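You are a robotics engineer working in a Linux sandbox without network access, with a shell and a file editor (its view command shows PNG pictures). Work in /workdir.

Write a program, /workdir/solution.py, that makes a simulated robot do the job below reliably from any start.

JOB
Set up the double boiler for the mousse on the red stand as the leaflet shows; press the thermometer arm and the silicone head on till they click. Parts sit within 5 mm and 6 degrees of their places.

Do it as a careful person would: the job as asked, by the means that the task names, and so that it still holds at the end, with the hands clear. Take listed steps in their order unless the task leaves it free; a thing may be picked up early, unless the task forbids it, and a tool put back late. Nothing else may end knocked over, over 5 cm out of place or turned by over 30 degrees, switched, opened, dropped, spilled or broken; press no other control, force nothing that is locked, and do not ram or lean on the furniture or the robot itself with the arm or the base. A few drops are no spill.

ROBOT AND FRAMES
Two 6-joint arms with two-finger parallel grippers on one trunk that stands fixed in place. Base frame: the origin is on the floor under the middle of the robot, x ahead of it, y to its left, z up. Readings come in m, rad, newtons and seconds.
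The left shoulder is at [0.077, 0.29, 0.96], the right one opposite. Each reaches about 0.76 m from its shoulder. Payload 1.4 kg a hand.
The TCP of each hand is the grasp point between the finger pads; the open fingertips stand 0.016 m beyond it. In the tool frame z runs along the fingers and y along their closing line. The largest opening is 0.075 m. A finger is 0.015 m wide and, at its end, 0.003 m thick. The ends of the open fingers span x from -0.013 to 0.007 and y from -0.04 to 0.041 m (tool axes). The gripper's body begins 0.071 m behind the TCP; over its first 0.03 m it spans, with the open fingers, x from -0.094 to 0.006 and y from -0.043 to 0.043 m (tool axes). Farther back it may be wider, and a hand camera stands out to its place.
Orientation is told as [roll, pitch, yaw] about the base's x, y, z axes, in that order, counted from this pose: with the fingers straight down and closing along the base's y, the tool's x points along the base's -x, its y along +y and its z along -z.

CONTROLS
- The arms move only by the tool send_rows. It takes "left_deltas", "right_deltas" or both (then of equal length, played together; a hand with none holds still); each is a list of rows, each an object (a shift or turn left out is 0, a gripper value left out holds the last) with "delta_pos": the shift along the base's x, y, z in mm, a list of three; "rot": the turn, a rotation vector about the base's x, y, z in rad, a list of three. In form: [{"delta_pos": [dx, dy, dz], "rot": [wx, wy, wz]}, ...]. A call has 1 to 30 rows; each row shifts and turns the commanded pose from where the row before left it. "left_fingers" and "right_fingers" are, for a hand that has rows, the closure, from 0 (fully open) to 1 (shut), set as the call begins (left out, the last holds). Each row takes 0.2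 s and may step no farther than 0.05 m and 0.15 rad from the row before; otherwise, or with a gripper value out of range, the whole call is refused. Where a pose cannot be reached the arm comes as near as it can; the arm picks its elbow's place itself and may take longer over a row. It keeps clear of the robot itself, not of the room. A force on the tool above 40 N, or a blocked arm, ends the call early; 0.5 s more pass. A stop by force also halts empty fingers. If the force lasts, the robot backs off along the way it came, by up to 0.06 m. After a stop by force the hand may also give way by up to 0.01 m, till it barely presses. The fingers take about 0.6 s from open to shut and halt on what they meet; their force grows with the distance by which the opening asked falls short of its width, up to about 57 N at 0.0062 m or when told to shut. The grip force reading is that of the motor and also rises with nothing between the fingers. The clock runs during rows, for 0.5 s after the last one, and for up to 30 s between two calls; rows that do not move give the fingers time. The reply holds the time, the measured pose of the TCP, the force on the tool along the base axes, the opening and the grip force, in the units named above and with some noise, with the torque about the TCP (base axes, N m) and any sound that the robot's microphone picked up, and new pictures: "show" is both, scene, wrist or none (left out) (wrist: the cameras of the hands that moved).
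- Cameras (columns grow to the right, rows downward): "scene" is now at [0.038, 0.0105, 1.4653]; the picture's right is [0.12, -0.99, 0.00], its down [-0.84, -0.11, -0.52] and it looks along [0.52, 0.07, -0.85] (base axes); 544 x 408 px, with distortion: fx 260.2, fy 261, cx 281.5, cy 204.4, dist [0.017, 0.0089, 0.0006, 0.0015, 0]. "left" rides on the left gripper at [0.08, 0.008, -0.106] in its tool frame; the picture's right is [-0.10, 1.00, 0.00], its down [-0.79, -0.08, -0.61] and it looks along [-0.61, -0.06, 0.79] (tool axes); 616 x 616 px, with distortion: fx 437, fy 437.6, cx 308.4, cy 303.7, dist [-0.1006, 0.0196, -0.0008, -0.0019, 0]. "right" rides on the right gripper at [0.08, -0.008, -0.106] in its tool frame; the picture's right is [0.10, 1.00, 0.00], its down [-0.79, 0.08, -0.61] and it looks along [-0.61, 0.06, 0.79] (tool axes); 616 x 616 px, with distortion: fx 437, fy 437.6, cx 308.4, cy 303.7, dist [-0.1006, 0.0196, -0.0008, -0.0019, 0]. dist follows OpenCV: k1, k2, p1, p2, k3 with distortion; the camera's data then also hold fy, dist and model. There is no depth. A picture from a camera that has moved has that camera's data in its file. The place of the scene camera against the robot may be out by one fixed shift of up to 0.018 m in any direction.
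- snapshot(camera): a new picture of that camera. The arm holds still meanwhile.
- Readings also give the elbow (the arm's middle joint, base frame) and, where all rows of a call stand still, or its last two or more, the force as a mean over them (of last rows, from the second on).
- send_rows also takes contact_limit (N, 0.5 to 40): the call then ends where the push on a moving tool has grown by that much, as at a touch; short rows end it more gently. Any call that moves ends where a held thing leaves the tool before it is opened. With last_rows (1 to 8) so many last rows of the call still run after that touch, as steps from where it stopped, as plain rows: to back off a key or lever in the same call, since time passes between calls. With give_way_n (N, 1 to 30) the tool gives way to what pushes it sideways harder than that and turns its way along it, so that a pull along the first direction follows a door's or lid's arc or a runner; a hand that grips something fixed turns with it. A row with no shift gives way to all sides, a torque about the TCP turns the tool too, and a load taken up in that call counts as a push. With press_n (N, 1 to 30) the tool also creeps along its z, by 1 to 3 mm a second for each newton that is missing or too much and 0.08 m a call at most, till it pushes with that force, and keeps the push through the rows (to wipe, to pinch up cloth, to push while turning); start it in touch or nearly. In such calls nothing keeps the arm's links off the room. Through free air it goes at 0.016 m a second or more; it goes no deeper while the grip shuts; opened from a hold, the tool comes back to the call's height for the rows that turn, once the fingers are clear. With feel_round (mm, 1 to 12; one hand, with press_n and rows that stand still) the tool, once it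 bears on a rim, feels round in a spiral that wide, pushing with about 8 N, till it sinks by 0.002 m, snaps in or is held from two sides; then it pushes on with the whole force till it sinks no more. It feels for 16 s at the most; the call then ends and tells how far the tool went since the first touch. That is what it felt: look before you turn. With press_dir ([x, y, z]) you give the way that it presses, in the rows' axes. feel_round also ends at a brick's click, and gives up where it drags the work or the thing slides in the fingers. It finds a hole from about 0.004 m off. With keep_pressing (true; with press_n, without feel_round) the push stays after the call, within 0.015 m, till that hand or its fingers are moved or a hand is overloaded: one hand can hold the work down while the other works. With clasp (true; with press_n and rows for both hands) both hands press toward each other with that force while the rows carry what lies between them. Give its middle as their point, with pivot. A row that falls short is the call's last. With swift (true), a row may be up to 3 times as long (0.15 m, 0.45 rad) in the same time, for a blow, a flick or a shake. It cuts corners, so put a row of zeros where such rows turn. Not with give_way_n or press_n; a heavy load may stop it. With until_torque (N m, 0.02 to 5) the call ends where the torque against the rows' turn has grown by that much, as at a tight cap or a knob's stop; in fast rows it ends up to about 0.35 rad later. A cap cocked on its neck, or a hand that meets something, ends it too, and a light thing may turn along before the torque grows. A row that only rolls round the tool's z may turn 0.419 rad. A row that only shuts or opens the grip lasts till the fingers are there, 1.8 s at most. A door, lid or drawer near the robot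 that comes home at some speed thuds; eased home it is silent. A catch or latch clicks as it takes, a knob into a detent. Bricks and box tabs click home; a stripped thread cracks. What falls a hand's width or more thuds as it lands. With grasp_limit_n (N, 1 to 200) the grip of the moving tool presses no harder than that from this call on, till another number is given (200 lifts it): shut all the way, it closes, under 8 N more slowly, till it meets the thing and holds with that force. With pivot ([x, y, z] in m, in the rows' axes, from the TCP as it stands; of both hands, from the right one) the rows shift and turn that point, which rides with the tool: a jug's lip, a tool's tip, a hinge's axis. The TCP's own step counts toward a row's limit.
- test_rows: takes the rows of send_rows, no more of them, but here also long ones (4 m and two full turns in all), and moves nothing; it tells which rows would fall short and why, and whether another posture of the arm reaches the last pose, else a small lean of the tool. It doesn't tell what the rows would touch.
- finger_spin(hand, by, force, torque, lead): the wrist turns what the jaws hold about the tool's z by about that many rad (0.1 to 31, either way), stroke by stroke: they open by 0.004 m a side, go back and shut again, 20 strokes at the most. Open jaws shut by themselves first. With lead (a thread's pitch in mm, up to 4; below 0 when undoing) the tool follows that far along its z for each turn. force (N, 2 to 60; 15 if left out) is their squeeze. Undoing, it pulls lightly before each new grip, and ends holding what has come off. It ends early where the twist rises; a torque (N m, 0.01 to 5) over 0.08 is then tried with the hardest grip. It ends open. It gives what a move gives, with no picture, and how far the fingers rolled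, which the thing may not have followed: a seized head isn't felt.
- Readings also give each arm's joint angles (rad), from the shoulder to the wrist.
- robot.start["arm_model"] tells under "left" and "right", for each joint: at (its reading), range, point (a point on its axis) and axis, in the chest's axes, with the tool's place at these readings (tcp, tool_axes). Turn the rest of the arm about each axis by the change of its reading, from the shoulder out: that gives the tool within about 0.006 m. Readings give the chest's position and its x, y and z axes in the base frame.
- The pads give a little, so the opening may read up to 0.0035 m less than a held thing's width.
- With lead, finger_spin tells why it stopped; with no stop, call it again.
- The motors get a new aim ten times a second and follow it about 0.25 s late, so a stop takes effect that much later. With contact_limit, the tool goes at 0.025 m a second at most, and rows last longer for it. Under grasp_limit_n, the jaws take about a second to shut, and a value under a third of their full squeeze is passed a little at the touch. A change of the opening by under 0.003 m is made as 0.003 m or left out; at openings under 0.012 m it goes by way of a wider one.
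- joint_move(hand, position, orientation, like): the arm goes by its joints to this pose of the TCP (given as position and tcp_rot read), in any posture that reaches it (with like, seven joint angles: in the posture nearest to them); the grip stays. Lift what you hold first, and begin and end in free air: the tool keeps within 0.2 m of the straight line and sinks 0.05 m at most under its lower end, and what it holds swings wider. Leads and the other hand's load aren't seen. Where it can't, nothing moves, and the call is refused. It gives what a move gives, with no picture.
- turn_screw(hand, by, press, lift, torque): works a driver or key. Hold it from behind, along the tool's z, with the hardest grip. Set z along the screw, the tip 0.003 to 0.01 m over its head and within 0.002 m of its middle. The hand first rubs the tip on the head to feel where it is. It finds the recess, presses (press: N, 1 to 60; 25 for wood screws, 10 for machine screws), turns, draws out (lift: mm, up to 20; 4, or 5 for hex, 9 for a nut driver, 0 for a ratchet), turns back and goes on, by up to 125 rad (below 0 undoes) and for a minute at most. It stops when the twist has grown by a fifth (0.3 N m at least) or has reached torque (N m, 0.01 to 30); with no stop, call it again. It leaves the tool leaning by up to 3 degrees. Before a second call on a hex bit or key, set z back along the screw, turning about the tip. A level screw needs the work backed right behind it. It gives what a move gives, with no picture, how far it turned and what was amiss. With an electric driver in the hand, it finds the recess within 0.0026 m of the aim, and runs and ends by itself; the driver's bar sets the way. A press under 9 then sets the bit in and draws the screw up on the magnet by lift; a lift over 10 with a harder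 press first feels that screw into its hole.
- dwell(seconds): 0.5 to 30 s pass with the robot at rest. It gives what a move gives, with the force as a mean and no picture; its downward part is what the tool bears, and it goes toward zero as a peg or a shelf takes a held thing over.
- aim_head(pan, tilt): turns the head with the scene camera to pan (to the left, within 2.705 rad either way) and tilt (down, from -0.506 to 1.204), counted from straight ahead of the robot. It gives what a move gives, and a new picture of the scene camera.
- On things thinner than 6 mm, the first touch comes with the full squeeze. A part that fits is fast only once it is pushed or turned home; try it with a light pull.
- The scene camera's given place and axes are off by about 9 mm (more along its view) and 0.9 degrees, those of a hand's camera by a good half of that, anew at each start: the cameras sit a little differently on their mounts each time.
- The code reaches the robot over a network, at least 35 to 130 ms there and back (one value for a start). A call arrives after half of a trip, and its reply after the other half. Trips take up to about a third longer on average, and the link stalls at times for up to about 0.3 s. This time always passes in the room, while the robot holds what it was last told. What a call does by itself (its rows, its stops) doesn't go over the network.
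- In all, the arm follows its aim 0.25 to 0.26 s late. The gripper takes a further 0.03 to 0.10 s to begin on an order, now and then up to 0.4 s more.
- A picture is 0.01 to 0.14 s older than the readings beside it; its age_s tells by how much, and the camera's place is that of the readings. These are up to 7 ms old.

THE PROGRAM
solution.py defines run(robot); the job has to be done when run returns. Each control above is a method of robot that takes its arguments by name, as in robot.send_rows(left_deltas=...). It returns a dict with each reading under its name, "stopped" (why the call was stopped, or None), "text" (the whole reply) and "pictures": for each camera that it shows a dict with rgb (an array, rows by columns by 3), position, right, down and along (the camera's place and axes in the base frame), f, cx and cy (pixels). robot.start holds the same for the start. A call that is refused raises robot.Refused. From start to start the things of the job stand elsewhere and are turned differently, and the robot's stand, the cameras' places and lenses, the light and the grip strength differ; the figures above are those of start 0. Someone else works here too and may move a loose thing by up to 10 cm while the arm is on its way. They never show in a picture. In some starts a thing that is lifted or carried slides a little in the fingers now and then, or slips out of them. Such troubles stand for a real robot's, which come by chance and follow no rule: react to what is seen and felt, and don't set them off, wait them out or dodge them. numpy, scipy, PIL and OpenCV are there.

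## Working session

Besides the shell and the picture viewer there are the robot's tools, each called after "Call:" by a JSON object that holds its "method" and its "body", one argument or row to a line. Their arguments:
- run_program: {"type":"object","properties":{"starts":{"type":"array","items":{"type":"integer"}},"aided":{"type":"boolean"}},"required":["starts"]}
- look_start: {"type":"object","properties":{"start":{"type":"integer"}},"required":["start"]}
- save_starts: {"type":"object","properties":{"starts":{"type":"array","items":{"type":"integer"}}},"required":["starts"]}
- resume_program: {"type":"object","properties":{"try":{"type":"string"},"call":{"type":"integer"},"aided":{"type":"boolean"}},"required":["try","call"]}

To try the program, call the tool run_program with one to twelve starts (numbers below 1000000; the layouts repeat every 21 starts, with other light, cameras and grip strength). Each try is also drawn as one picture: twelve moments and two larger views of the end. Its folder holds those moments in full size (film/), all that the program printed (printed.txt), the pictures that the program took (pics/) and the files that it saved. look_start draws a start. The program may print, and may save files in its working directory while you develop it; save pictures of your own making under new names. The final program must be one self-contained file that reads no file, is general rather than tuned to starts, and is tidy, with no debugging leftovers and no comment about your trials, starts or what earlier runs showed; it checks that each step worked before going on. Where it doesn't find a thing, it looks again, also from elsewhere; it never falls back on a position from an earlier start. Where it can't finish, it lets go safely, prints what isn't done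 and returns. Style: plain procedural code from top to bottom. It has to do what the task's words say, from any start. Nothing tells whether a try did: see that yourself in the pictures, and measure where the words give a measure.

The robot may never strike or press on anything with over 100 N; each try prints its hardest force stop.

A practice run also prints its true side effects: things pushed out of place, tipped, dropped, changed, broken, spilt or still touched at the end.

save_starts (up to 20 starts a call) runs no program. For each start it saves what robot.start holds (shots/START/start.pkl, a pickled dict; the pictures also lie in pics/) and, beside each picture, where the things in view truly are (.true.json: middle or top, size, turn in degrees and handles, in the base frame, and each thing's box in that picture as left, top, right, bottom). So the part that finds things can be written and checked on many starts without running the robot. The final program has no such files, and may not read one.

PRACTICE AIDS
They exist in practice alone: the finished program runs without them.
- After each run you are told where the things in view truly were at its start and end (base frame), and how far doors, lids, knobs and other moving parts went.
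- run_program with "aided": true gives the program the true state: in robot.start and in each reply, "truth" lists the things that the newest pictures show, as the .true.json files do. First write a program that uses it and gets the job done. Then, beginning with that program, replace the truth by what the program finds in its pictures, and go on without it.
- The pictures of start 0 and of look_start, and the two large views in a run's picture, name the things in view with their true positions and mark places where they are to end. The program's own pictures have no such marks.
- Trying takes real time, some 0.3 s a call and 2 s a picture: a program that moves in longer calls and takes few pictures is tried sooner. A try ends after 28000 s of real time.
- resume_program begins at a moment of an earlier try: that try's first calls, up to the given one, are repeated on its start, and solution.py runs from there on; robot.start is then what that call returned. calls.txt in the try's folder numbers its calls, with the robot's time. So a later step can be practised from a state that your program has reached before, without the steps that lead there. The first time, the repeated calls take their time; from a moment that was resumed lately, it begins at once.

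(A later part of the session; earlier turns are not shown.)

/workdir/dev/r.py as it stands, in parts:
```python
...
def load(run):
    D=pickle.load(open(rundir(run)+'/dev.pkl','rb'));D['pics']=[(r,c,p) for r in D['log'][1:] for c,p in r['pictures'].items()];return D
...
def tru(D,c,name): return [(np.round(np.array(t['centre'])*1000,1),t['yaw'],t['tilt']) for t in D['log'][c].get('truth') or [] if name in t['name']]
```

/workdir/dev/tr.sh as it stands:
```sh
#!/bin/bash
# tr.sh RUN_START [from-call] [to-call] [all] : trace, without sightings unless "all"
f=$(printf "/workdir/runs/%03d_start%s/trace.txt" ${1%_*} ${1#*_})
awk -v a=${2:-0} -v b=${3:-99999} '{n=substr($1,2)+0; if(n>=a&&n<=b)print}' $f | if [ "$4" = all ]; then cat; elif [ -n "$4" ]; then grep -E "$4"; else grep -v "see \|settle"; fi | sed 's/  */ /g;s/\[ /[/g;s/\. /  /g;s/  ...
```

```bash
cd /workdir/dev; cat chk.py; python3 chk.py 23_29 23_32 23_34 23_35 23_36 23_37 23_38 23_39 2>&1 | cut -c1-260; cat c7.py; cat log.py
```

```text
# chk.py RUN.. : true end errors (mm sideways/ deg tilt) from the last truths of aided runs
from r import *
PL={'pot':(0,82.5,.784),'bowl':(0,82.5,.815),'cup':(-40.8,-97.4,.769),'thermometer arm':(0,10.8,.897),'thermometer':(0,47.5,.867),'spatula handle':(52,-132.5,.837),'silicone head':(52,-132.5,.936),'beech spatula':(52,-67.5,.863)}
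for run in sys.argv[1:] or [d.split('/')[-2].replace('_start','_') for d in sorted(glob.glob('/workdir/runs/0[2-9]*/dev.pkl'))]:
    tr={}
    for e in load(run)['log']:
        for t in e.get('truth') or []: tr[NAME.get(t['name'])]=t
    if not tr: continue
    G=inverse(truepose('stand',tr['stand']))
    print(run,*[f"{n.split()[-1][:4]} {np.linalg.norm(apply(G,tr[n]['centre'])[:2]*1000-p[:2]):.1f}/{tr[n]['tilt']}"+(f"z{(tr[n]['centre'][2]-p[2])*1000:.0f}" if abs(tr[n]['centre'][2]-p[2])>.0015 else '') for n,p in PL.items()])
23_29 pot 2.0/0 bowl 2.9/0 cup 0.2/0 arm 0.7/0 ther 1.4/0 hand 1.4/0 head 1.4/1 spat 0.5/0
23_32 pot 1.8/0 bowl 1.1/0 cup 0.4/0 arm 0.2/0 ther 1.1/0 hand 1.1/0 head 1.1/0 spat 4.0/2
23_34 pot 1.2/0 bowl 2.2/0 cup 1.0/0 arm 1.0/0 ther 1.3/0 hand 0.6/0 head 0.6/0 spat 2.7/1
23_35 pot 2.1/0 bowl 2.8/0 cup 0.9/0 arm 0.4/0 ther 0.3/0 hand 0.8/0 head 0.8/0 spat 0.4/0
23_36 pot 0.8/0 bowl 1.3/0 cup 0.7/0 arm 0.9/0 ther 0.3/0 hand 0.9/0 head 0.9/0 spat 5.1/2
23_37 pot 0.5/0 bowl 0.5/0 cup 0.4/0 arm 0.2/0 ther 1.1/0 hand 1.1/0 head 1.1/0 spat 0.5/0
23_38 pot 1.0/0 bowl 0.7/0 cup 0.9/0 arm 0.8/0 ther 1.5/0 hand 2.2/3 head 6.1/2 spat 0.8/0
23_39 pot 1.9/0 bowl 2.7/0 cup 2.3/0 arm 0.3/0 ther 0.8/0 hand 0.9/0 head 0.9/0 spat 1.3/0
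# c7.py name RUN.. : tool moves round the release of a thing (mm, relative to the last picture before it)
from r import *
import re
for run in sys.argv[2:]:
    D=load(run);L=[l for l in open(rundir(run)+'/trace.txt') if 'PLACED '+sys.argv[1] in l];c=int(L[-1][1:].split()[0]);log=D['log']
    a=max(i for i in range(c) if log[i]['pictures']) if False else max(i for i in range(1,c) if log[i].get('pictures'))
    h=[k[:-7] for k in log[a+1]['call'][1] if k.endswith('deltas')][0];p0=np.array(log[a][h+'_position'])
    print(run,h[0],' '.join(L[-1].split()[6:]),[t[2] for e in (c,len(log)-3) for t in tru(D,e,sys.argv[1])],*[f"{((np.array(log[i][h+'_position'])-p0)*1000).round(1).tolist()}"+('w%.0f'%(log[i][h+'_width']*1000))*(i==c-2) for i in range(a+1,c)])

# ==== development logging
import pickle as _pk, time as _tm, traceback as _tb
np.set_printoptions(precision=1, suppress=True, linewidth=220)
LOG = []; EV = []; _W = []; NPIC = [0]
def say(*a): print(f"[{len(LOG)-1} t{LOG[-1]['t']:.0f} p{NPIC[0]-1}]", *a, file=_OUT, flush=True)
def _snap():
    if not _W: return None
    w = _W[0]
    return dict(x=w.x.copy(), P=w.P.copy(), things={t.name: (t.pose, t.hand, list(t.merits), {k: getattr(t, k, None) for k in ('first', 'on_stand', 'lost', 'pressed', 'missed', 'handled', 'clicked', 'allowed', 'heading')}) for t in w.things.values()}, arms={h: dict(q=a.q, slack=a.slack, width=a.width) for h, a in w.arms.items()},
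                misc={k: getattr(w, k, None) for k in ('clutter', 'centre', 'steps', 'left_limit', 'table')}, greys={c: [np.median(g, 0)] if g else [] for c, g in w.greys.items()})
class _Robot:
    def __init__(s, r): s.r = r; s.start = r.start; s.Refused = r.Refused; LOG.append({k: v for k, v in r.start.items() if k != 'pictures'})
    def __getattr__(s, n):
        def f(**k):
            r = getattr(s.r, n)(**k); e = dict(r); e['call'] = (n, k); e['pictures'] = {}
            for c, p in r['pictures'].items():
                e['pictures'][c] = {**p, 'rgb': cv2.imencode('.png', p['rgb'])[1]}; NPIC[0] += 1
            LOG.append(e)
            odd = [l for l in r['text'].split('\n') if l.split(':')[0] not in r or 'heard' in l]
            if r['stopped'] or odd: say('REPLY', r['stopped'], odd)
            return r
        return f
def _wrap(name, after=None, before=None):
    if name not in globals(): return
    g = globals()[name]
    def f(*a, **k):
        b = before(*a, **k) if before else None
        r = g(*a, **k)
        if after: after(r, b, *a, **k)
        return r
    globals()[name] = f
_wrap('new_world', lambda r, b, *a: _W.append(r))
_wrap('photograph', lambda r, b, *a: (LOG[-1].update(state=_snap()), [setattr(p, 'n', NPIC[0] - len(LOG[-1]['pictures']) + list(LOG[-1]['pictures']).index(p.camera)) for p in r]))
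_wrap('sighting', lambda r, b, w, pic, t, leeway=0, **k: r and (EV.append((getattr(pic, 'n', -1), t.name, r.T, r.match)), say(f"   see {pic.camera[0]}{getattr(pic, 'n', -1)} {t.name} m{r.match:.2f} w{r.weakest:.2f} s{r.surprise:.0f} sh{r.share:.2f}", 'wide' * (np.ndim(leeway) > 0), pose_of(w, t)[:3, :3] @ r.change[:3] * 1000, np.degrees(r.change[3:]))))
_wrap('observe_fingers', lambda r, b, w, pic: say('fingers', pic.camera, r, w.x[w.arms[pic.camera].at + MOUNT] * 1000))
_wrap('settle', lambda r, b, w, h, T, p, play, *a, **k: say(f'   settle {r} n{len(LOG)-b}', miss(w, h, T, p) * 1000, 'bias', w.arms[h].bias * 1000), lambda *a, **k: len(LOG))
_mv = lambda r, b, w, t, *a, **k: r and say('MOVE', t.name, r.hand, f'gap {r.gap*1000:.0f} grip', r.grip.centre * 1000, 'from', (pose_of(w, t)[:3, 3] * 1000).round(), '' if r.stop is None else f'STOP {(r.stop[:3, 3] * 1000).round()}', 'q', np.degrees(joints_for(r.hand, r.start @ r.grip.tool)).round())
_wrap('choose_move', _mv); _wrap('choose_press', lambda r, *a: r and (say('REGRIP'), _mv(r, *a)))
_wrap('review', lambda r, b, w: say('REVIEW', *[f"{n[-4:]}:{np.linalg.norm(e[:3])*1000:.1f}/{np.degrees(np.linalg.norm(e[3:])):.0f}" for n in w.steps for e in [place_error(w, w.things[n])]]))
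_wrap('sink', lambda r, b, w, t, place, h, push, **k: say(f'   sink to {h*1000:.0f} push {push}:', untwist(inverse(place) @ pose_of(w, t)) * [1000, 1000, 1000, 57.3, 57.3, 57.3], 'F', LOG[-1][t.hand + '_contact_force']))
_wrap('work_fingers', lambda r, b, w, h, width, *a: say(f'   fingers {h} {width*1000:.0f} -> {w.arms[h].width*1000:.1f}', LOG[-1][h + '_grasp_force']))
_wrap('press_home', lambda r, b, w, h, *a, **k: say('   press', w.heard, [(round(e[h + '_position'][2] * 1000, 1), round(e[h + '_contact_force'][2])) for e in LOG[b - 1:]]), lambda *a, **k: len(LOG))
_wrap('drive', lambda r, b, w, h, path, push=0, *a, **k: LOG[-1].update(drive=dict(h=h, q0=b[0], bias=b[1], fr=b[2], goal=path[-1], q=true_joints(w, h), push=np.max(push), n=len(path), ok=r, way=getattr(w.arms[h], 'way', 0), held=w.arms[h].held and w.arms[h].held.name)), lambda w, h, *a, **k: (true_joints(w, h), w.arms[h].bias, w.arms[h].friction))
_wrap('spot', lambda r, b, w, pic, t, *a, **k: r and say('FOUND', t.name, pic.camera, getattr(pic, 'n', -1), middle_of(w, t) * 1000, [round(float(m), 2) for m in t.merits], 'tilt', round(np.degrees(np.arccos(t.pose[2, 2] * .99999)))))
_wrap('seat', lambda r, b, w, t, *a: say('PLACED', t.name, place_error(w, t) * [1e3, 1e3, 1e3, 57.3, 57.3, 57.3], 'click' * bool(t.clicked), 'MISSED' * bool(t.missed)))
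_wrap('find_again', lambda r, b, w, t: say('AGAIN done', t.name, (middle_of(w, t) - b) * 1000, place_error(w, t) * [1e3, 1e3, 1e3, 57.3, 57.3, 57.3] if t.on_stand else ''), lambda w, t: (say('AGAIN', t.name), middle_of(w, t))[1])
_wrap('survey', lambda r, b, w: (LOG[-1].update(surveyed=_snap()), say('SURVEYED', [(t.name[-5:], [int(100 * m) for m in t.merits]) for t in known(w) if t.merits])))
_init = Setback.__init__
Setback.__init__ = lambda s, *a: (_init(s, *a), say('SETBACK', *a))[0]
_run = run
def run(robot):
    global _OUT
    _OUT = open('trace.txt', 'w'); t0 = _tm.process_time()
    try: _run(_Robot(robot))
    finally:
        say('END cpu', round(_tm.process_time() - t0))
        _pk.dump(dict(log=LOG, ev=EV, end=_snap()), open('dev.pkl', 'wb'))
```

```bash
cd /workdir/dev; for r in 23_36 23_32 23_34 23_37 23_35; do echo == $r; f=$(printf "/workdir/runs/%03d_start%s/trace.txt" ${r%_*} ${r#*_}); n=$(grep -n "PLACED beech" $f | head -1 | cut -d: -f1); sed -n "$((n-11)),$((n))p" $f | grep -v "stand m\|fingers [lr][a-z]* [TF]" | sed 's/  */ /g;s/\[ /[/g' | cut -c1-150; grep "MOVE beech" $f | tail -1| sed 's/  */ /g'; done; ls ../runs/023_start36; cat r.py
```

```text
== 23_36
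[431 t930 p162] see r161 beech spatula m0.83 w0.74 s0 sh0.46 [0.1 0. 0. ] [-0. -0. 0.]
[432 t932 p162] sink to 32 push 3: [-0.4 -0.7 32.1 0. 0. -0.3] F [0.4, 1.1, 1.5]
[434 t936 p162] sink to 0 push 4: [-1.3 -1.1 -2.5 -0.2 0.3 -0.2] F [-2.8, -2.0, 4.8]
[436 t938 p162] fingers right 62 -> 62.1 0.1
[438 t942 p164] see l164 rest m0.76 w0.61 s1 sh0.52 [-0.1 -0.4 0.1] [0.1 -0. -0. ]
[438 t942 p164] see l164 rest m0.86 w0.80 s1 sh0.43 wide [-3.8 -1.5 -0.1] [0.1 -0. -0.2]
[438 t942 p164] see r163 beech spatula m0.94 w0.89 s3 sh0.56 [2. 2.3 0.1] [0.1 1.8 0.1]
[438 t942 p164] see l164 beech spatula m0.94 w0.76 s3 sh0.80 [-1.4 0.1 0.4] [-0. 0.1 -0.2]
[438 t942 p164] see r163 beech spatula m0.91 w0.85 s1 sh0.56 [0.4 0.2 0.1] [0. -0. -0.]
[438 t942 p164] PLACED beech spatula [4.3 1.3 -1.3 0.1 2. -0.2] MISSED
[451 t967 p169] MOVE beech spatula right gap 0 grip [ 0. 0. 184.] from [551. 55. 803.] q [ 44. 35. 101. -42. 122. 2.]
== 23_32
[416 t888 p152] see r151 beech spatula m0.89 w0.85 s0 sh0.44 [0.2 0. -0. ] [0. -0. -0.]
[417 t890 p152] sink to 32 push 3: [-1.9 0.9 33.1 -0. 0. 0.4] F [-0.2, 0.6, 2.4]
[419 t893 p152] sink to 0 push 4: [-3.6 -1.2 -3.1 -0.3 0.6 0.1] F [-2.8, -1.1, 3.8]
[421 t896 p152] fingers right 62 -> 62.8 0.1
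[423 t900 p154] see l154 rest m0.76 w0.74 s0 sh0.79 [-0. -0.4 0.2] [0. 0. -0.1]
[423 t900 p154] see l154 rest m0.77 w0.74 s0 sh0.79 wide [-0.5 -1.3 -0.1] [0. 0.1 -0.4]
[423 t900 p154] see r153 beech spatula m0.98 w0.97 s2 sh0.53 [1.8 -0.3 1.2] [0.1 1.9 -0.6]
[423 t900 p154] see l154 beech spatula m0.91 w0.79 s2 sh0.68 [0.2 -0.4 -0.7] [-0.1 -0.3 0.2]
[423 t900 p154] see r153 beech spatula m0.98 w0.97 s0 sh0.53 [0.2 0. 0. ] [0. 0. -0.1]
[423 t900 p154] PLACED beech spatula [3.4 -1.1 -1.1 -0.2 2. -0.4] 
[397 t856 p146] MOVE beech spatula right gap 0 grip [ 0. 0. 198.] from [ 327. -404. 794.] q [-12. 70. 35. 75. 90. -12.]
== 23_34
[468 t984 p170] fingers right 62 -> 62.1 0.1
[470 t988 p172] see l172 rest m0.62 w0.49 s0 sh0.58 [0.2 0.4 -0.2] [0.1 0. 0.1]
[470 t988 p172] see l172 rest m0.63 w0.49 s0 sh0.58 wide [0.3 0.6 -0.2] [0.1 0. 0.1]
[470 t988 p172] see l172 platter m0.76 w0.67 s0 sh0.60 [-0. 0. -0.1] [0. -0. 0.]
[470 t988 p172] see l172 platter m0.83 w0.80 s1 sh0.58 wide [-3.9 0.5 0. ] [0. -0. 0.5]
[470 t988 p172] see r171 beech spatula m0.97 w0.96 s1 sh0.51 [1.4 0.8 0.5] [0.3 -1.2 -0.4]
[470 t988 p172] see l172 beech spatula m0.85 w0.53 s1 sh0.79 [-0.4 -0.1 -0.3] [-0. -0.1 0.2]
[470 t988 p172] see l172 beech spatula m0.85 w0.61 s0 sh0.78 wide [0.7 0.5 -0.4] [-0.1 -0.5 0.1]
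[470 t988 p172] see r171 beech spatula m0.97 w0.96 s0 sh0.51 [0.4 0. 0. ] [0. -0. -0.]
[470 t988 p172] PLACED beech spatula [-2.3 -0.6 -1.6 -0. -1. -0.2] 
[452 t952 p166] MOVE beech spatula right gap 0 grip [ 0. 0. 198.] from [ 326. -306. 801.] q [-2. 59. 56. 63. 90. 1.]
== 23_37
[480 t1093 p186] fingers right 62 -> 62.6 0.0
[482 t1097 p188] see l188 rest m0.64 w0.60 s0 sh0.70 [-0.1 -0.2 0. ] [-0. 0.1 -0. ]
[482 t1097 p188] see l188 rest m0.63 w0.59 s0 sh0.70 wide [-0.1 -0.4 0. ] [-0. 0.1 -0. ]
[482 t1097 p188] see l188 platter m0.57 w0.44 s0 sh0.47 [-0.1 0.1 -0. ] [0. 0. -0.]
[482 t1097 p188] see l188 platter m0.58 w0.46 s0 sh0.47 wide [-0. 0.3 -0. ] [-0. 0. -0.3]
[482 t1097 p188] see r187 beech spatula m0.96 w0.91 s1 sh0.54 [1. 0.4 1.1] [0.5 0.3 -0.7]
[482 t1097 p188] see l188 beech spatula m0.73 w0.48 s3 sh0.79 [-0.3 0. -0.1] [-0. -0.3 0.1]
[482 t1097 p188] see l188 beech spatula m0.76 w0.66 s0 sh0.79 wide [-0.2 -0.4 -1.9] [0.1 -0.4 0.2]
[482 t1097 p188] see r187 beech spatula m0.97 w0.94 s1 sh0.54 [0.3 0.1 -0. ] [0. 0. -0.1]
[482 t1097 p188] PLACED beech spatula [0.1 -0.2 -0.1 0.3 0.2 -0.3] 
[464 t1061 p182] MOVE beech spatula right gap 0 grip [ 0. 0. 198.] from [ 269. -285. 798.] q [ 2. 50. 75. 57. 88. 0.]
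== 23_35
[440 t966 p172] see l172 beech spatula m0.82 w0.80 s2 sh0.70 [-0.2 -0.5 0.1] [-0. 0. 0.]
[440 t966 p172] see l172 beech spatula m0.91 w0.89 s0 sh0.70 wide [-1.5 -0.4 0.3] [0. 0.4 1.4]
[440 t966 p172] see r171 beech spatula m0.90 w0.86 s0 sh0.44 [0.2 0. 0. ] [0. -0. -0.1]
[441 t968 p172] sink to 32 push 3: [-1. 0.7 32.5 0.1 0.1 0. ] F [0.7, 1.5, 2.3]
[443 t972 p172] sink to 0 push 4: [-1.6 -0.4 -3.4 -0.3 0.3 0. ] F [-3.7, -3.0, 4.7]
[445 t975 p172] fingers right 62 -> 62.1 0.0
[447 t979 p174] see r173 beech spatula m0.98 w0.96 s1 sh0.53 [2.3 1.1 0.5] [0.4 -0.2 -0.1]
[447 t979 p174] see l174 beech spatula m0.91 w0.82 s6 sh0.65 [-1.2 -1. 0.1] [0.1 0.1 0.7]
[447 t979 p174] see r173 beech spatula m0.97 w0.95 s1 sh0.54 [0.7 0.1 0.1] [-0. -0.1 -0.1]
[447 t979 p174] PLACED beech spatula [0.7 -1. -1.7 0.3 0.1 0.4] 
[424 t940 p164] MOVE beech spatula right gap 0 grip [ 0. 0. 198.] from [ 352. -276. 801.] q [ 1. 58. 57. 57. 91. 6.]
calls.txt
dev.pkl
film
film.png
pics
printed.txt
solution.py
trace.txt
from s import *
def rundir(run):
    a=str(run).split('_');return sorted(glob.glob('/workdir/runs/%s_start%s'%('%03d'%int(a[0]) if a[0] else '*',a[1] if a[1:] else '*')))[-1]
def load(run):
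    D=pickle.load(open(rundir(run)+'/dev.pkl','rb'));D['pics']=[(r,c,p) for r in D['log'][1:] for c,p in r['pictures'].items()];return D
def shot(p): return {**p,'rgb':cv2.imdecode(p['rgb'],1)}
KINDS=catalogue()
def overlay(p,cam,items,txt='',zoom=None,size=616):
    p=shot(p);pic=SimpleNamespace(dist=p['dist'],focal=np.array([p['f'],p['fy']]),centre=np.array([p['cx'],p['cy']]))
    U=[project(pic,apply(T,showing(KINDS[n] if isinstance(n,str) else n,inverse(T)[:3,3])[:,:3])) for n,T,_ in items]
    z,o=size/616,np.zeros(2)
    if zoom is not None and U:
        u=np.clip(U[zoom],0,615);z=np.clip(size*.8/(np.ptp(u,axis=0).max()+1),z,4);o=np.clip((u.min(0)+u.max(0))/2-size/2/z,0,616-size/z)
    m=cv2.warpAffine((255*(p['rgb']/255.)**.7).astype('u1'),np.array([[z,0,-z*o[0]],[0,z,-z*o[1]]]),(size,size),flags=cv2.INTER_CUBIC)
    for u,(n,T,q) in zip(U,items):
        for v in (u-o)*z: cv2.circle(m,tuple((np.clip(v,-99,999)*16).astype(int)),10,(0,255,0) if q>.55 else (255,0,255),-1,cv2.LINE_AA,4)
    m=np.ascontiguousarray(m if cam=='scene' else m[::-1,::-1]);cv2.putText(m,txt,(5,20),0,.6,(255,255,0),2);return m
def world_at(D,state):
    r=D['log'][0];start={**r,'pictures':{}};w0={}
    for h in SIDE:
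        r2,c,p=[x for x in D['pics'] if x[1]==h][0];T=read_tool(r,h)@inverse(read_tool(r2,h))@read_camera(p);start['pictures'][h]=dict(position=T[:3,3],right=T[:3,0],down=T[:3,1],along=T[:3,2])
    globals()['catalogue']=lambda:KINDS;import s;s.catalogue=catalogue
    w=new_world(SimpleNamespace(start=start));restore(w,state);return w
def restore(w,st,things=True):
    w.x[:66]=st['x'][:66];w.P[:66]=0;w.P[:,:66]=0;w.P[:66,:66]=st['P'][:66,:66]
    for h,a in st['arms'].items(): w.arms[h].__dict__.update(a)
    if things:
        w.P=st['P'].copy();w.__dict__.update(st['misc']);w.greys={c:list(g) for c,g in st.get('greys',w.greys).items()}
        for n,v in st['things'].items():
            t=w.things[n];t.pose,t.hand,t.merits=v[:3];t.__dict__.update(v[3] if v[3:] else {});t.merits=list(t.merits or []);t.first=getattr(t,'first',None) if getattr(t,'first',None) is not None else t.pose
            if t.hand: w.arms[t.hand].held=t
if __name__=='__main__':
    D=load(sys.argv[1]);ims=[];a=sys.argv[3:]+[None]*3
    for i in eval(sys.argv[2]):
        r,c,p=D['pics'][i];it={}
        for e in D['ev']:
            if e[0]==i and (e[1] not in it or e[3]>it[e[1]][2]): it[e[1]]=e[1:]
        k=[j for j,n in enumerate(it) if a[2] and n.endswith(a[2])]
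        ims.append(overlay(p,c,list(it.values()) if a[2]!='raw' else [],f'{i} {c}',zoom=k[0] if k else None,size=int(a[1] or 400)))
    grid(ims,int(a[0] or 4))
def at(run,c):
    D=load(run);return D,world_at(D,[e['state'] for e in D['log'][:c+1] if 'state' in e][-1])
def tru(D,c,name): return [(np.round(np.array(t['centre'])*1000,1),t['yaw'],t['tilt']) for t in D['log'][c].get('truth') or [] if name in t['name']]
```

```bash
cd /workdir/dev; ./tr.sh 23_36 438 999 | head -30; python3 - <<'E'
from r import *
for run,rng in (('23_36',range(429,439)),('23_32',range(414,424)),('23_37',range(473,483))):
    D=load(run)
    for i in rng:
        e=D['log'][i];k=e['call'][1]
        rows=k.get('right_deltas',[])
        print(i,e['call'][0],len(rows),np.round(np.sum([r['delta_pos'] for r in rows],0),1) if rows else '',np.round(np.array(e['right_position'])*1000,1),np.round(np.degrees(e['right_tcp_rot']),1),e['right_contact_force'],e['right_wrist_torque'],e['right_width'],tru(D,i,'beech'))
E
```

```text
[438 p164] PLACED beech sp [4.3 1.3 -1.3 0.1 2 -0.2] MISSED
[438 p164] AGAIN beech sp
[440 p165] AGAIN done beech sp [0.4 -2.3 -0.2] [4.2 -1.1 -1.5 0.1 2.2 0.6]
[440 p165] MOVE beech sp right gap 8 grip [0 0 184.] from [551 55 746.] q [44 42 105 -54 122 2.]
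[448 p167] fingers right 0 -> 44.4 27.0
[451 p169] MOVE beech sp right gap 0 grip [0 0 184.] from [551 55 803.] q [44 35 101 -42 122 2.]
[458 p173] sink to 32 push 3: [-0.5 -0.4 33.2 -0.1 0.1 0 ] F [0.4, 0.2, 1.5]
[460 p173] sink to 0 push 4: [-1.5 -1.5 -2.4 -0.3 0.3 0 ] F [-2.1, -1.9, 5.1]
[462 p173] fingers right 61 -> 61.4 0.0
[464 p175] PLACED beech sp [4.4 -1.2 -1.2 0.2 2.5 0.7] MISSED
[464 p175] AGAIN beech sp
[468 p177] AGAIN done beech sp [-0.2 -0.2 0.1] [4.1 -1.3 -1.2 0.2 2.5 0.7]
[472 p179] REVIEW pot:4.4/1 bowl:5.4/0 nk 1:1.2/1 nk 2:1.5/1 nk 3:1.6/0 cup:1.4/0 arm:0.8/3 eter:1.3/4 ndle:1.7/1 head:0.6/0 tula:4.4/3
[474 p179] END cpu 165
429 send_rows 2 [  0.5  -0.2 -16.5] [548.5  42.  983.9] [-165.5  -81.   177.7] [2.2, 2.6, -0.2] [-0.01, 0.07, -0.06] 0.0452 [(array([550.,  46., 914.]), -79.0, 0)]
430 send_rows 2 [-0.1 -1.1  4.7] [548.4  41.6 984. ] [-165.6  -81.1  177.7] [1.1, 1.8, -1.7] [-0.02, 0.03, 0.03] 0.0452 [(array([550.,  46., 914.]), -79.0, 0)]
431 send_rows 1 [0 0 0] [548.3  41.6 984. ] [-165.6  -81.1  177.7] [1.2, 1.2, -0.7] [0.06, -0.02, 0.05] 0.0452 [(array([550.,  46., 914.]), -79.0, 0)]
432 send_rows 5 [ -0.5  -2.3 -34.5] [548.5  40.2 966.3] [-165.4  -81.2  176.9] [0.4, 1.1, 1.5] [-0.05, 0.04, 0.07] 0.0452 [(array([551.,  44., 897.]), -80.0, 0)]
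433 send_rows 9 [  3.    9.  -20.2] [547.7  42.  933.7] [-164.4  -81.3  176.6] [-3.3, -2.3, 2.5] [-0.08, 0.07, -0.08] 0.0452 [(array([550.,  45., 864.]), -79.0, 0)]
434 send_rows 3 [ -3.  -11.2 -40.1] [548.3  40.2 931.7] [-163.4  -81.4  175. ] [-2.8, -2.0, 4.8] [0.03, -0.03, 0.08] 0.0452 [(array([551.,  44., 863.]), -79.0, 0)]
435 send_rows 2 [ 0.9  7.2 40.5] [547.7  41.  933.2] [-165.   -81.2  176.8] [-0.9, -0.3, 0.4] [-0.01, 0.02, 0.04] 0.0452 [(array([551.,  44., 863.]), -80.0, 0)]
436 send_rows 6 [0 0 0] [547.5  41.3 933.3] [-165.1  -81.2  176.9] [0.2, -1.2, 1.3] [0.0, 0.01, 0.05] 0.0621 [(array([555.,  46., 863.]), -80.0, 2)]
437 send_rows 12 [-53.7  -9.    2.3] [498.4  32.9 924. ] [-164.1  -81.2  175.8] [2.8, 1.6, -3.3] [-0.03, 0.08, 0.06] 0.0621 [(array([555.,  46., 863.]), -80.0, 2)]
438 send_rows 1 [0 0 0] [498.4  32.9 924.3] [-164.4  -81.2  176.1] [2.5, 2.9, -3.2] [0.0, 0.06, 0.09] 0.0621 [(array([555.,  46., 863.]), -80.0, 2)]
414 send_rows 2 [ 1.8  0.7 -0.1] [ 512.1  -73.  1015. ] [ 151.4  -85.9 -151.3] [-0.6, -0.1, -2.1] [0.04, -0.04, -0.04] 0.0458 [(array([535., -73., 914.]), -89.0, 0)]
415 send_rows 2 [-1.2 -0.7  1.8] [ 512.   -73.4 1014.3] [ 152.   -86.1 -151.9] [1.2, 1.7, -1.9] [0.07, -0.09, -0.02] 0.0458 [(array([534., -74., 913.]), -89.0, 0)]
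416 send_rows 1 [0 0 0] [ 512.   -73.5 1014.3] [ 152.1  -86.2 -152. ] [1.9, 1.6, -1.5] [0.07, -0.06, -0.04] 0.0458 [(array([534., -74., 913.]), -89.0, 0)]
417 send_rows 5 [  0.5  -0.1 -31.3] [511.2 -72.7 997.7] [ 153.1  -86.3 -152.5] [-0.2, 0.6, 2.4] [-0.09, 0.07, -0.04] 0.0458 [(array([534., -73., 898.]), -89.0, 0)]
418 send_rows 9 [ -0.9  -5.2 -31.9] [510.8 -73.6 962.8] [ 155.3  -86.6 -155. ] [-0.2, 1.0, 1.7] [-0.04, 0.06, -0.01] 0.0458 [(array([534., -75., 863.]), -89.0, 0)]
419 send_rows 3 [ -2.8  -1.5 -28.9] [510.6 -73.3 961.3] [ 150.1  -86.9 -149.9] [-2.8, -1.1, 3.8] [0.0, -0.09, 0.03] 0.0458 [(array([534., -75., 863.]), -89.0, 0)]
420 send_rows 2 [ 1.9  7.3 36. ] [510.  -72.1 963.5] [ 152.2  -86.5 -151.9] [0.1, 0.9, -1.2] [-0.01, 0.0, 0.05] 0.0458 [(array([534., -76., 863.]), -89.0, 0)]
421 send_rows 6 [0 0 0] [510.  -72.2 963.5] [ 152.7  -86.5 -152.4] [1.3, 0.7, -0.6] [0.01, -0.01, 0.01] 0.0628 [(array([539., -76., 863.]), -90.0, 2)]
422 send_rows 12 [-54.5  -0.7  10.3] [459.7 -71.4 963.6] [ 145.   -86.5 -144.4] [3.0, 2.4, -2.8] [-0.1, 0.07, 0.04] 0.0628 [(array([539., -76., 863.]), -90.0, 2)]
423 send_rows 1 [0 0 0] [459.7 -71.5 963.8] [ 144.9  -86.4 -144.2] [3.6, 2.4, -1.5] [-0.09, 0.05, 0.06] 0.0628 [(array([539., -76., 863.]), -90.0, 2)]
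473 send_rows 2 [-0.1  1.2  1.6] [ 446.    78.4 1013. ] [ 104.3  -81.7 -103.7] [2.5, 4.5, -1.6] [0.02, -0.01, -0.02] 0.0456 [(array([474.,  75., 911.]), -91.0, 1)]
474 send_rows 0  [ 445.9   78.2 1013. ] [ 104.2  -81.7 -103.6] [2.4, 4.0, -1.9] [0.0, -0.01, -0.08] 0.0456 [(array([474.,  74., 911.]), -91.0, 1)]
475 send_rows 1 [0 0 0] [ 445.8   78.2 1013. ] [ 104.2  -81.7 -103.6] [3.0, 4.6, -1.7] [0.0, -0.01, -0.02] 0.0456 [(array([474.,  74., 911.]), -91.0, 1)]
476 send_rows 5 [  3.3  -0.2 -40.9] [445.5  77.  996.5] [ 103.7  -81.3 -103.2] [0.6, 0.5, 2.9] [-0.08, 0.05, -0.04] 0.0456 [(array([474.,  74., 897.]), -91.0, 1)]
477 send_rows 9 [ -0.5   0.2 -31.7] [444.6  78.7 962.8] [ 102.7  -81.8 -101.6] [-0.5, 0.6, 2.4] [-0.05, -0.01, -0.03] 0.0456 [(array([473.,  75., 863.]), -90.0, 1)]
478 send_rows 3 [  0.5  -2.6 -18.7] [445.4  79.1 960.9] [ 102.3  -82.1 -101.3] [-2.1, -4.4, 3.8] [0.1, -0.06, 0.05] 0.0456 [(array([474.,  75., 863.]), -90.0, 1)]
479 send_rows 2 [-0.9  6.3 32.2] [444.6  80.1 963.6] [ 104.   -81.8 -102.9] [-0.4, 2.1, 0.7] [-0.06, -0.02, 0.02] 0.0456 [(array([474.,  75., 863.]), -90.0, 1)]
480 send_rows 6 [0 0 0] [445.   79.8 963.6] [ 104.1  -81.8 -103. ] [0.2, 1.1, -0.5] [0.0, -0.01, -0.02] 0.0626 [(array([475.,  74., 863.]), -90.0, 0)]
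481 send_rows 11 [-55.   -4.3   8.9] [393.1  77.2 962.6] [100.3 -81.5 -99. ] [2.6, 2.7, -1.5] [-0.11, 0.01, 0.03] 0.0626 [(array([475.,  74., 863.]), -90.0, 0)]
482 send_rows 1 [0 0 0] [393.   77.  962.6] [100.3 -81.5 -99.1] [2.4, 4.1, -2.7] [-0.06, 0.0, 0.04] 0.0626 [(array([475.,  74., 863.]), -90.0, 0)]
```

```bash
cd /workdir; sed -n '433,438p' runs/023_start36/calls.txt | cut -c1-200; cat > dev/t8.py <<'E'
def show(tag,r):
    print(tag,r['right_width'],r['right_grasp_force'],r['right_position'],[(t['centre'],t['tilt']) for t in r.get('truth') or [] if 'beech' in t['name']])
def run(robot):
    Z=[{"delta_pos":[0,0,0]}]
    show('start',robot.start)
    show('soft',robot.send_rows(right_deltas=Z*4,grasp_limit_n=1))
    show('open',robot.send_rows(right_deltas=Z*1,right_fingers=1-62/75))
    show('wait',robot.send_rows(right_deltas=Z*5))
E
cp dev/t8.py solution.py
```

```text
433 934.4 s send_rows
434 935.5 s send_rows
435 936.5 s send_rows
436 938.5 s send_rows
437 941.5 s send_rows
438 942.3 s send_rows
```

Call:
{"method": "resume_program", "body": {
  "try": "023_start36",
  "call": 435,
  "aided": true
}}

```text
start 36: the program ran to its end; ended at 940 s after 3 calls; force stops 0; side effects: none; picture: runs/024_start36/film.png
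truly, at the start (base frame, m): pot stand middle [0.488, 0.102, 0.821], turned -80.0 degrees; small steel pot middle [0.353, 0.436, 0.776], turned 59.0 degrees; small glass bowl middle [0.61, 0.451, 0.773], turned -148.0 degrees; chocolate chunk middle [0.299, -0.077, 0.748], turned 9.0 degrees; chocolate chunk middle [0.31, 0.171, 0.756], turned -141.0 degrees; chocolate chunk middle [0.287, 0.003, 0.752], turned 26.0 degrees; yolk cup middle [0.315, 0.271, 0.761], turned 110.0 degrees; beech spatula middle [0.434, -0.318, 0.763], turned -92.0 degrees; spatula handle middle [0.441, -0.258, 0.764], turned -92.0 degrees; dial thermometer middle [0.585, -0.268, 0.755], turned 115.0 degrees; silicone head middle [0.378, -0.184, 0.765], turned -92.0 degrees; thermometer arm middle [0.458, -0.177, 0.755], turned 106.0 degrees; chocolate platter middle [0.323, 0.1, 0.744], turned -90.0 degrees; utensil rest middle [0.447, -0.25, 0.793], turned -92.0 degrees
truly, at the end (base frame, m): pot stand middle [0.488, 0.102, 0.821], turned -80.0 degrees; small steel pot middle [0.474, 0.184, 0.784], turned -81.0 degrees; small glass bowl middle [0.475, 0.183, 0.815], turned -152.0 degrees; chocolate chunk middle [0.47, 0.206, 0.795], turned 10.0 degrees; chocolate chunk middle [0.495, 0.176, 0.795], turned 160.0 degrees; chocolate chunk middle [0.456, 0.17, 0.795], turned -140.0 degrees; yolk cup middle [0.464, -0.001, 0.769], turned 84.0 degrees; beech spatula middle [0.551, 0.045, 0.863], turned -80.0 degrees; spatula handle middle [0.563, -0.019, 0.837], turned -80.0 degrees; dial thermometer middle [0.48, 0.149, 0.867], turned 170.0 degrees; silicone head middle [0.563, -0.019, 0.936], turned -81.0 degrees; thermometer arm middle [0.487, 0.113, 0.897], turned -80.0 degrees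; double boiler leaflet middle [0.719, 0.088, 0.873], turned -89.0 degrees; chocolate platter middle [0.323, 0.1, 0.744], turned -90.0 degrees; utensil rest middle [0.447, -0.251, 0.793], turned -92.0 degrees
truly, parts that move: door lever turns from 0 (shut) to 40 (open) degrees: -0 at the start, -0 to -0 on the way, -0 at the end
start 0.0452 25.0 [0.5478, 0.041, 0.9332] [([0.551, 0.044, 0.863], 0)]
soft 0.0458 6.5 [0.5473, 0.0416, 0.9334] [([0.551, 0.044, 0.863], 0)]
open 0.0618 0.0 [0.5474, 0.0415, 0.9335] [([0.55, 0.045, 0.863], 0)]
wait 0.0618 0.1 [0.5475, 0.0416, 0.9335] [([0.551, 0.045, 0.863], 0)]
```

```bash
cd /workdir; cat > solution.py <<'E'
def show(tag,r):
    print(tag,r['right_width'],r['right_grasp_force'],r['right_position'],[(t['centre'],t['tilt']) for t in r.get('truth') or [] if 'beech' in t['name']])
def run(robot):
    Z=[{"delta_pos":[0,0,0]}]
    show('start',robot.start)
    show('open',robot.send_rows(right_deltas=Z*6,right_fingers=1-62/75,grasp_limit_n=200))
E
```

```text
(no output)
```

Call:
{"method": "resume_program", "body": {
  "try": "023_start36",
  "call": 435,
  "aided": true
}}

```text
start 36: the program ran to its end; ended at 939 s after 1 calls; force stops 0; side effects: none; picture: runs/025_start36/film.png
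truly, at the start (base frame, m): pot stand middle [0.488, 0.102, 0.821], turned -80.0 degrees; small steel pot middle [0.353, 0.436, 0.776], turned 59.0 degrees; small glass bowl middle [0.61, 0.451, 0.773], turned -148.0 degrees; chocolate chunk middle [0.299, -0.077, 0.748], turned 9.0 degrees; chocolate chunk middle [0.31, 0.171, 0.756], turned -141.0 degrees; chocolate chunk middle [0.287, 0.003, 0.752], turned 26.0 degrees; yolk cup middle [0.315, 0.271, 0.761], turned 110.0 degrees; beech spatula middle [0.434, -0.318, 0.763], turned -92.0 degrees; spatula handle middle [0.441, -0.258, 0.764], turned -92.0 degrees; dial thermometer middle [0.585, -0.268, 0.755], turned 115.0 degrees; silicone head middle [0.378, -0.184, 0.765], turned -92.0 degrees; thermometer arm middle [0.458, -0.177, 0.755], turned 106.0 degrees; chocolate platter middle [0.323, 0.1, 0.744], turned -90.0 degrees; utensil rest middle [0.447, -0.25, 0.793], turned -92.0 degrees
truly, at the end (base frame, m): pot stand middle [0.488, 0.102, 0.821], turned -80.0 degrees; small steel pot middle [0.474, 0.184, 0.784], turned -81.0 degrees; small glass bowl middle [0.475, 0.183, 0.815], turned -152.0 degrees; chocolate chunk middle [0.47, 0.206, 0.795], turned 10.0 degrees; chocolate chunk middle [0.495, 0.176, 0.795], turned 160.0 degrees; chocolate chunk middle [0.456, 0.17, 0.795], turned -140.0 degrees; yolk cup middle [0.464, -0.001, 0.769], turned 84.0 degrees; beech spatula middle [0.555, 0.046, 0.863], turned -80.0 degrees; spatula handle middle [0.563, -0.019, 0.837], turned -80.0 degrees; dial thermometer middle [0.48, 0.149, 0.867], turned 170.0 degrees; silicone head middle [0.563, -0.019, 0.936], turned -81.0 degrees; thermometer arm middle [0.487, 0.113, 0.897], turned -80.0 degrees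; double boiler leaflet middle [0.719, 0.088, 0.873], turned -89.0 degrees; chocolate platter middle [0.323, 0.1, 0.744], turned -90.0 degrees; utensil rest middle [0.447, -0.251, 0.793], turned -92.0 degrees
start 0.0452 25.0 [0.5478, 0.041, 0.9332] [([0.551, 0.044, 0.863], 0)]
open 0.0621 0.2 [0.5476, 0.0413, 0.9333] [([0.555, 0.046, 0.863], 2)]
```

```bash
cd /workdir; sed -n '/^def holds/,$p' src/50*
```

```text
def holds(w, rooms, thing, pose, rise, choices, least=0.002):
    """For each choice of hand and grip, the best way to have the thing so at a pose. What has gone wrong costs more."""
    poses = pose @ alike(thing)
    found = {}
    for hand, i in choices:
        grip = grip_of(w, thing, i)
        tools = poses @ grip.tool
        q = joints_for(hand, tools)
        costs = np.maximum(strain(w, hand, q), strain(w, hand, joints_for(hand, raised(tools, rise))))
        costs += 0.1 * q[:, 5] ** 2 + 0.3 * (q[:, 4] - np.pi / 2) ** 2 + 6 * tools[:, 2, 1] ** 2
        costs += sum(10 * np.exp(-(((tools - T) * [2, 2, 2, 40]) ** 2).sum((1, 2))) for T in w.mishaps)
        best = 1e3
        for k in np.argsort(costs):
            if costs[k] >= best:
                break
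            gap = clearance(rooms[hand], hand, q[k], tool_balls(hand, grip.width + 0.008))
            cost = costs[k] + 10 * np.exp(-gap / 0.004)
            if gap > least and cost < best:
                best = cost
                found[hand, i] = SimpleNamespace(cost=cost + grip.cost / 2, pose=poses[k], gap=gap)
    return found


def cheapest(first, second):
    """The choice of hand and grip that serves best at both ends, and its cost."""
    costs = {choice: first[choice].cost + second[choice].cost for choice in first if choice in second}
    choice = min(costs, key=costs.get, default=None)
    return choice, costs.get(choice, np.inf)


def lying(kind, rest, yaw, x, y, floor=TABLE):
    """The frame of a thing that lies on a level floor with its middle over x, y."""
    R = rz(yaw) @ ry(np.radians(rest))
    middle = R @ kind.middle
    return frame([x - middle[0], y - middle[1], floor - (kind.edges[:, :3] @ R[2]).min()], R)


def free_poses(w, thing, rest, proposed, count=300):
    """Poses in which a thing could be laid down: those proposed that are free, and more on bare table between the others."""
    others = gather(solids_of(w, [other for other in known(w) if other is not thing]))
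    poses = [pose for pose in proposed
             if abs(tilt_of(pose) - rest) < 10 and distances(others, apply(pose, thing.kind.points)).min() > -0.003]
    for _ in range(30 * count):
        pose = lying(thing.kind, rest, w.rng.uniform(-np.pi, np.pi), w.rng.uniform(0.25, 0.65), w.rng.uniform(-0.4, 0.45))
        points = apply(pose, thing.kind.points)
        inside = (points[:, :2] @ w.table[:, :2].T + w.table[:, 2]).max() < 0
        if inside and distances(others, points * [1, 1, 0] + TABLE * UP).min() > 0.01:
            poses.append(pose)
            if len(poses) == count:
                break
    return poses


def all_choices(thing, serves=None):
    return [(hand, i) for hand in SIDE for i, grip in enumerate(thing.kind.grips) if not serves or serves(thing, grip)]


def can_put(thing, grip):
    return grip.final


def can_press(thing, grip):
    return thing.kind.clicks and np.linalg.norm(grip.centre[:2]) < 0.025


def least_cost(ways):
    return min([way.cost for way in ways.values()], default=100)


def ways_to_pick(w, thing, later=False, serves=None):
    if thing.hand:
        return {(thing.hand, HELD): SimpleNamespace(cost=0, pose=pose_of(w, thing), gap=0)}
    rooms, pose, choices = work_rooms(w, thing, later)[0], pose_of(w, thing), all_choices(thing, serves)
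    return holds(w, rooms, thing, pose, 0.015, choices) or holds(w, rooms, thing, pose, 0, choices, -0.004)


def ways_to_put(w, thing, later=False, as_held=False):
    (rooms, goal), choices = work_rooms(w, thing, later), all_choices(thing, can_put)
    if as_held:
        choices = [(thing.hand, HELD)] if can_put(thing, w.arms[thing.hand].grip) else []
    return (holds(w, rooms, thing, goal, thing.kind.lead + 0.01, choices)
            or holds(w, rooms, thing, goal, thing.kind.lead, choices, -0.005))


def new_move(w, thing, choice, way, stop=None):
    return SimpleNamespace(hand=choice[0], grip=grip_of(w, thing, choice[1]), start=way.pose, gap=way.gap, stop=stop)


def choose_move(w, thing, early=False, planned=None):
    """Hand and grip with which to take a thing to its place if one grip serves, else to a stop on the way.

    An early move always ends at a stop. A thing that lies upside down is turned over stop by stop.
    """
    rooms, later = work_rooms(w, thing)[0], work_rooms(w, thing, early)[0]
    picks, puts = ways_to_pick(w, thing), ways_to_put(w, thing, early)
    if not thing.hand and not (picks and puts):
        raise Setback(f"no grip reaches the {thing.name}" + (" in its place" if picks else ""))
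    choice, best = cheapest(picks, {} if early else ways_to_put(w, thing, as_held=True) if thing.hand else puts)
    stop, detour = None, 3
    if best > detour + 3 + least_cost(picks) + least_cost(puts):
        for rank, rest in enumerate(thing.kind.stops):
            downs = -ry(np.radians(rest))[2] @ alike(thing)[:, :3, :3]
            ranked = [[c for c in sorted(ways, key=lambda c: ways[c].cost)
                       if (downs @ grip_of(w, thing, c[1]).tool[:3, 2]).max() > 0.55] for ways in (picks, {} if rank else puts)]
            if not ranked[0] or best < 40 * rank:
                continue
            for pose in free_poses(w, thing, rest, [thing.first] + ([] if planned is None else [planned])):
                tried = [set(ways[:3] + [ways[i] for i in w.rng.permutation(len(ways))[:6]]) for ways in ranked]
                stops = holds(w, rooms, thing, pose, 0.015, tried[0])
                first, cost = cheapest(picks, stops)
                cost += 4 * np.linalg.norm(pose[:2, 3] - middle_of(w, thing)[:2])
                if cost + detour < best:
                    onward = cheapest(holds(w, later, thing, pose, 0.03, tried[1], 0.006), puts)[1]
                    cost += detour + min(onward, 40 * (rank + 1))
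                    if cost < best:
                        choice, best, stop = first, cost, stops[first].pose
    if choice is None:
        raise Setback(f"no way to bring the {thing.name} to its place")
    return new_move(w, thing, choice, picks[choice], stop)


def choose_press(w, thing):
    """A grip in which to press home a part that sits loosely on its place, or None."""
    loose = not thing.pressed and is_near(w, thing, 0.005, 0.7 * thing.kind.lead, 0.2)
    picks = ways_to_pick(w, thing, serves=can_press) if loose else {}
    choice = cheapest(picks, picks)[0]
    return choice and new_move(w, thing, choice, picks[choice])


def order_chunks(w):
    """Fills the chunks' places in the order that leaves the fingers the most room."""
    names = [name for name in w.steps if name.startswith("chunk")]

    def cost(places):
        w.steps.update(zip(names, places))
        return sum(least_cost(ways_to_put(w, w.things[name], True)) ** 2 for name in names)

    w.steps.update(zip(names, min(permutations([w.steps[name] for name in names]), key=cost)))
```

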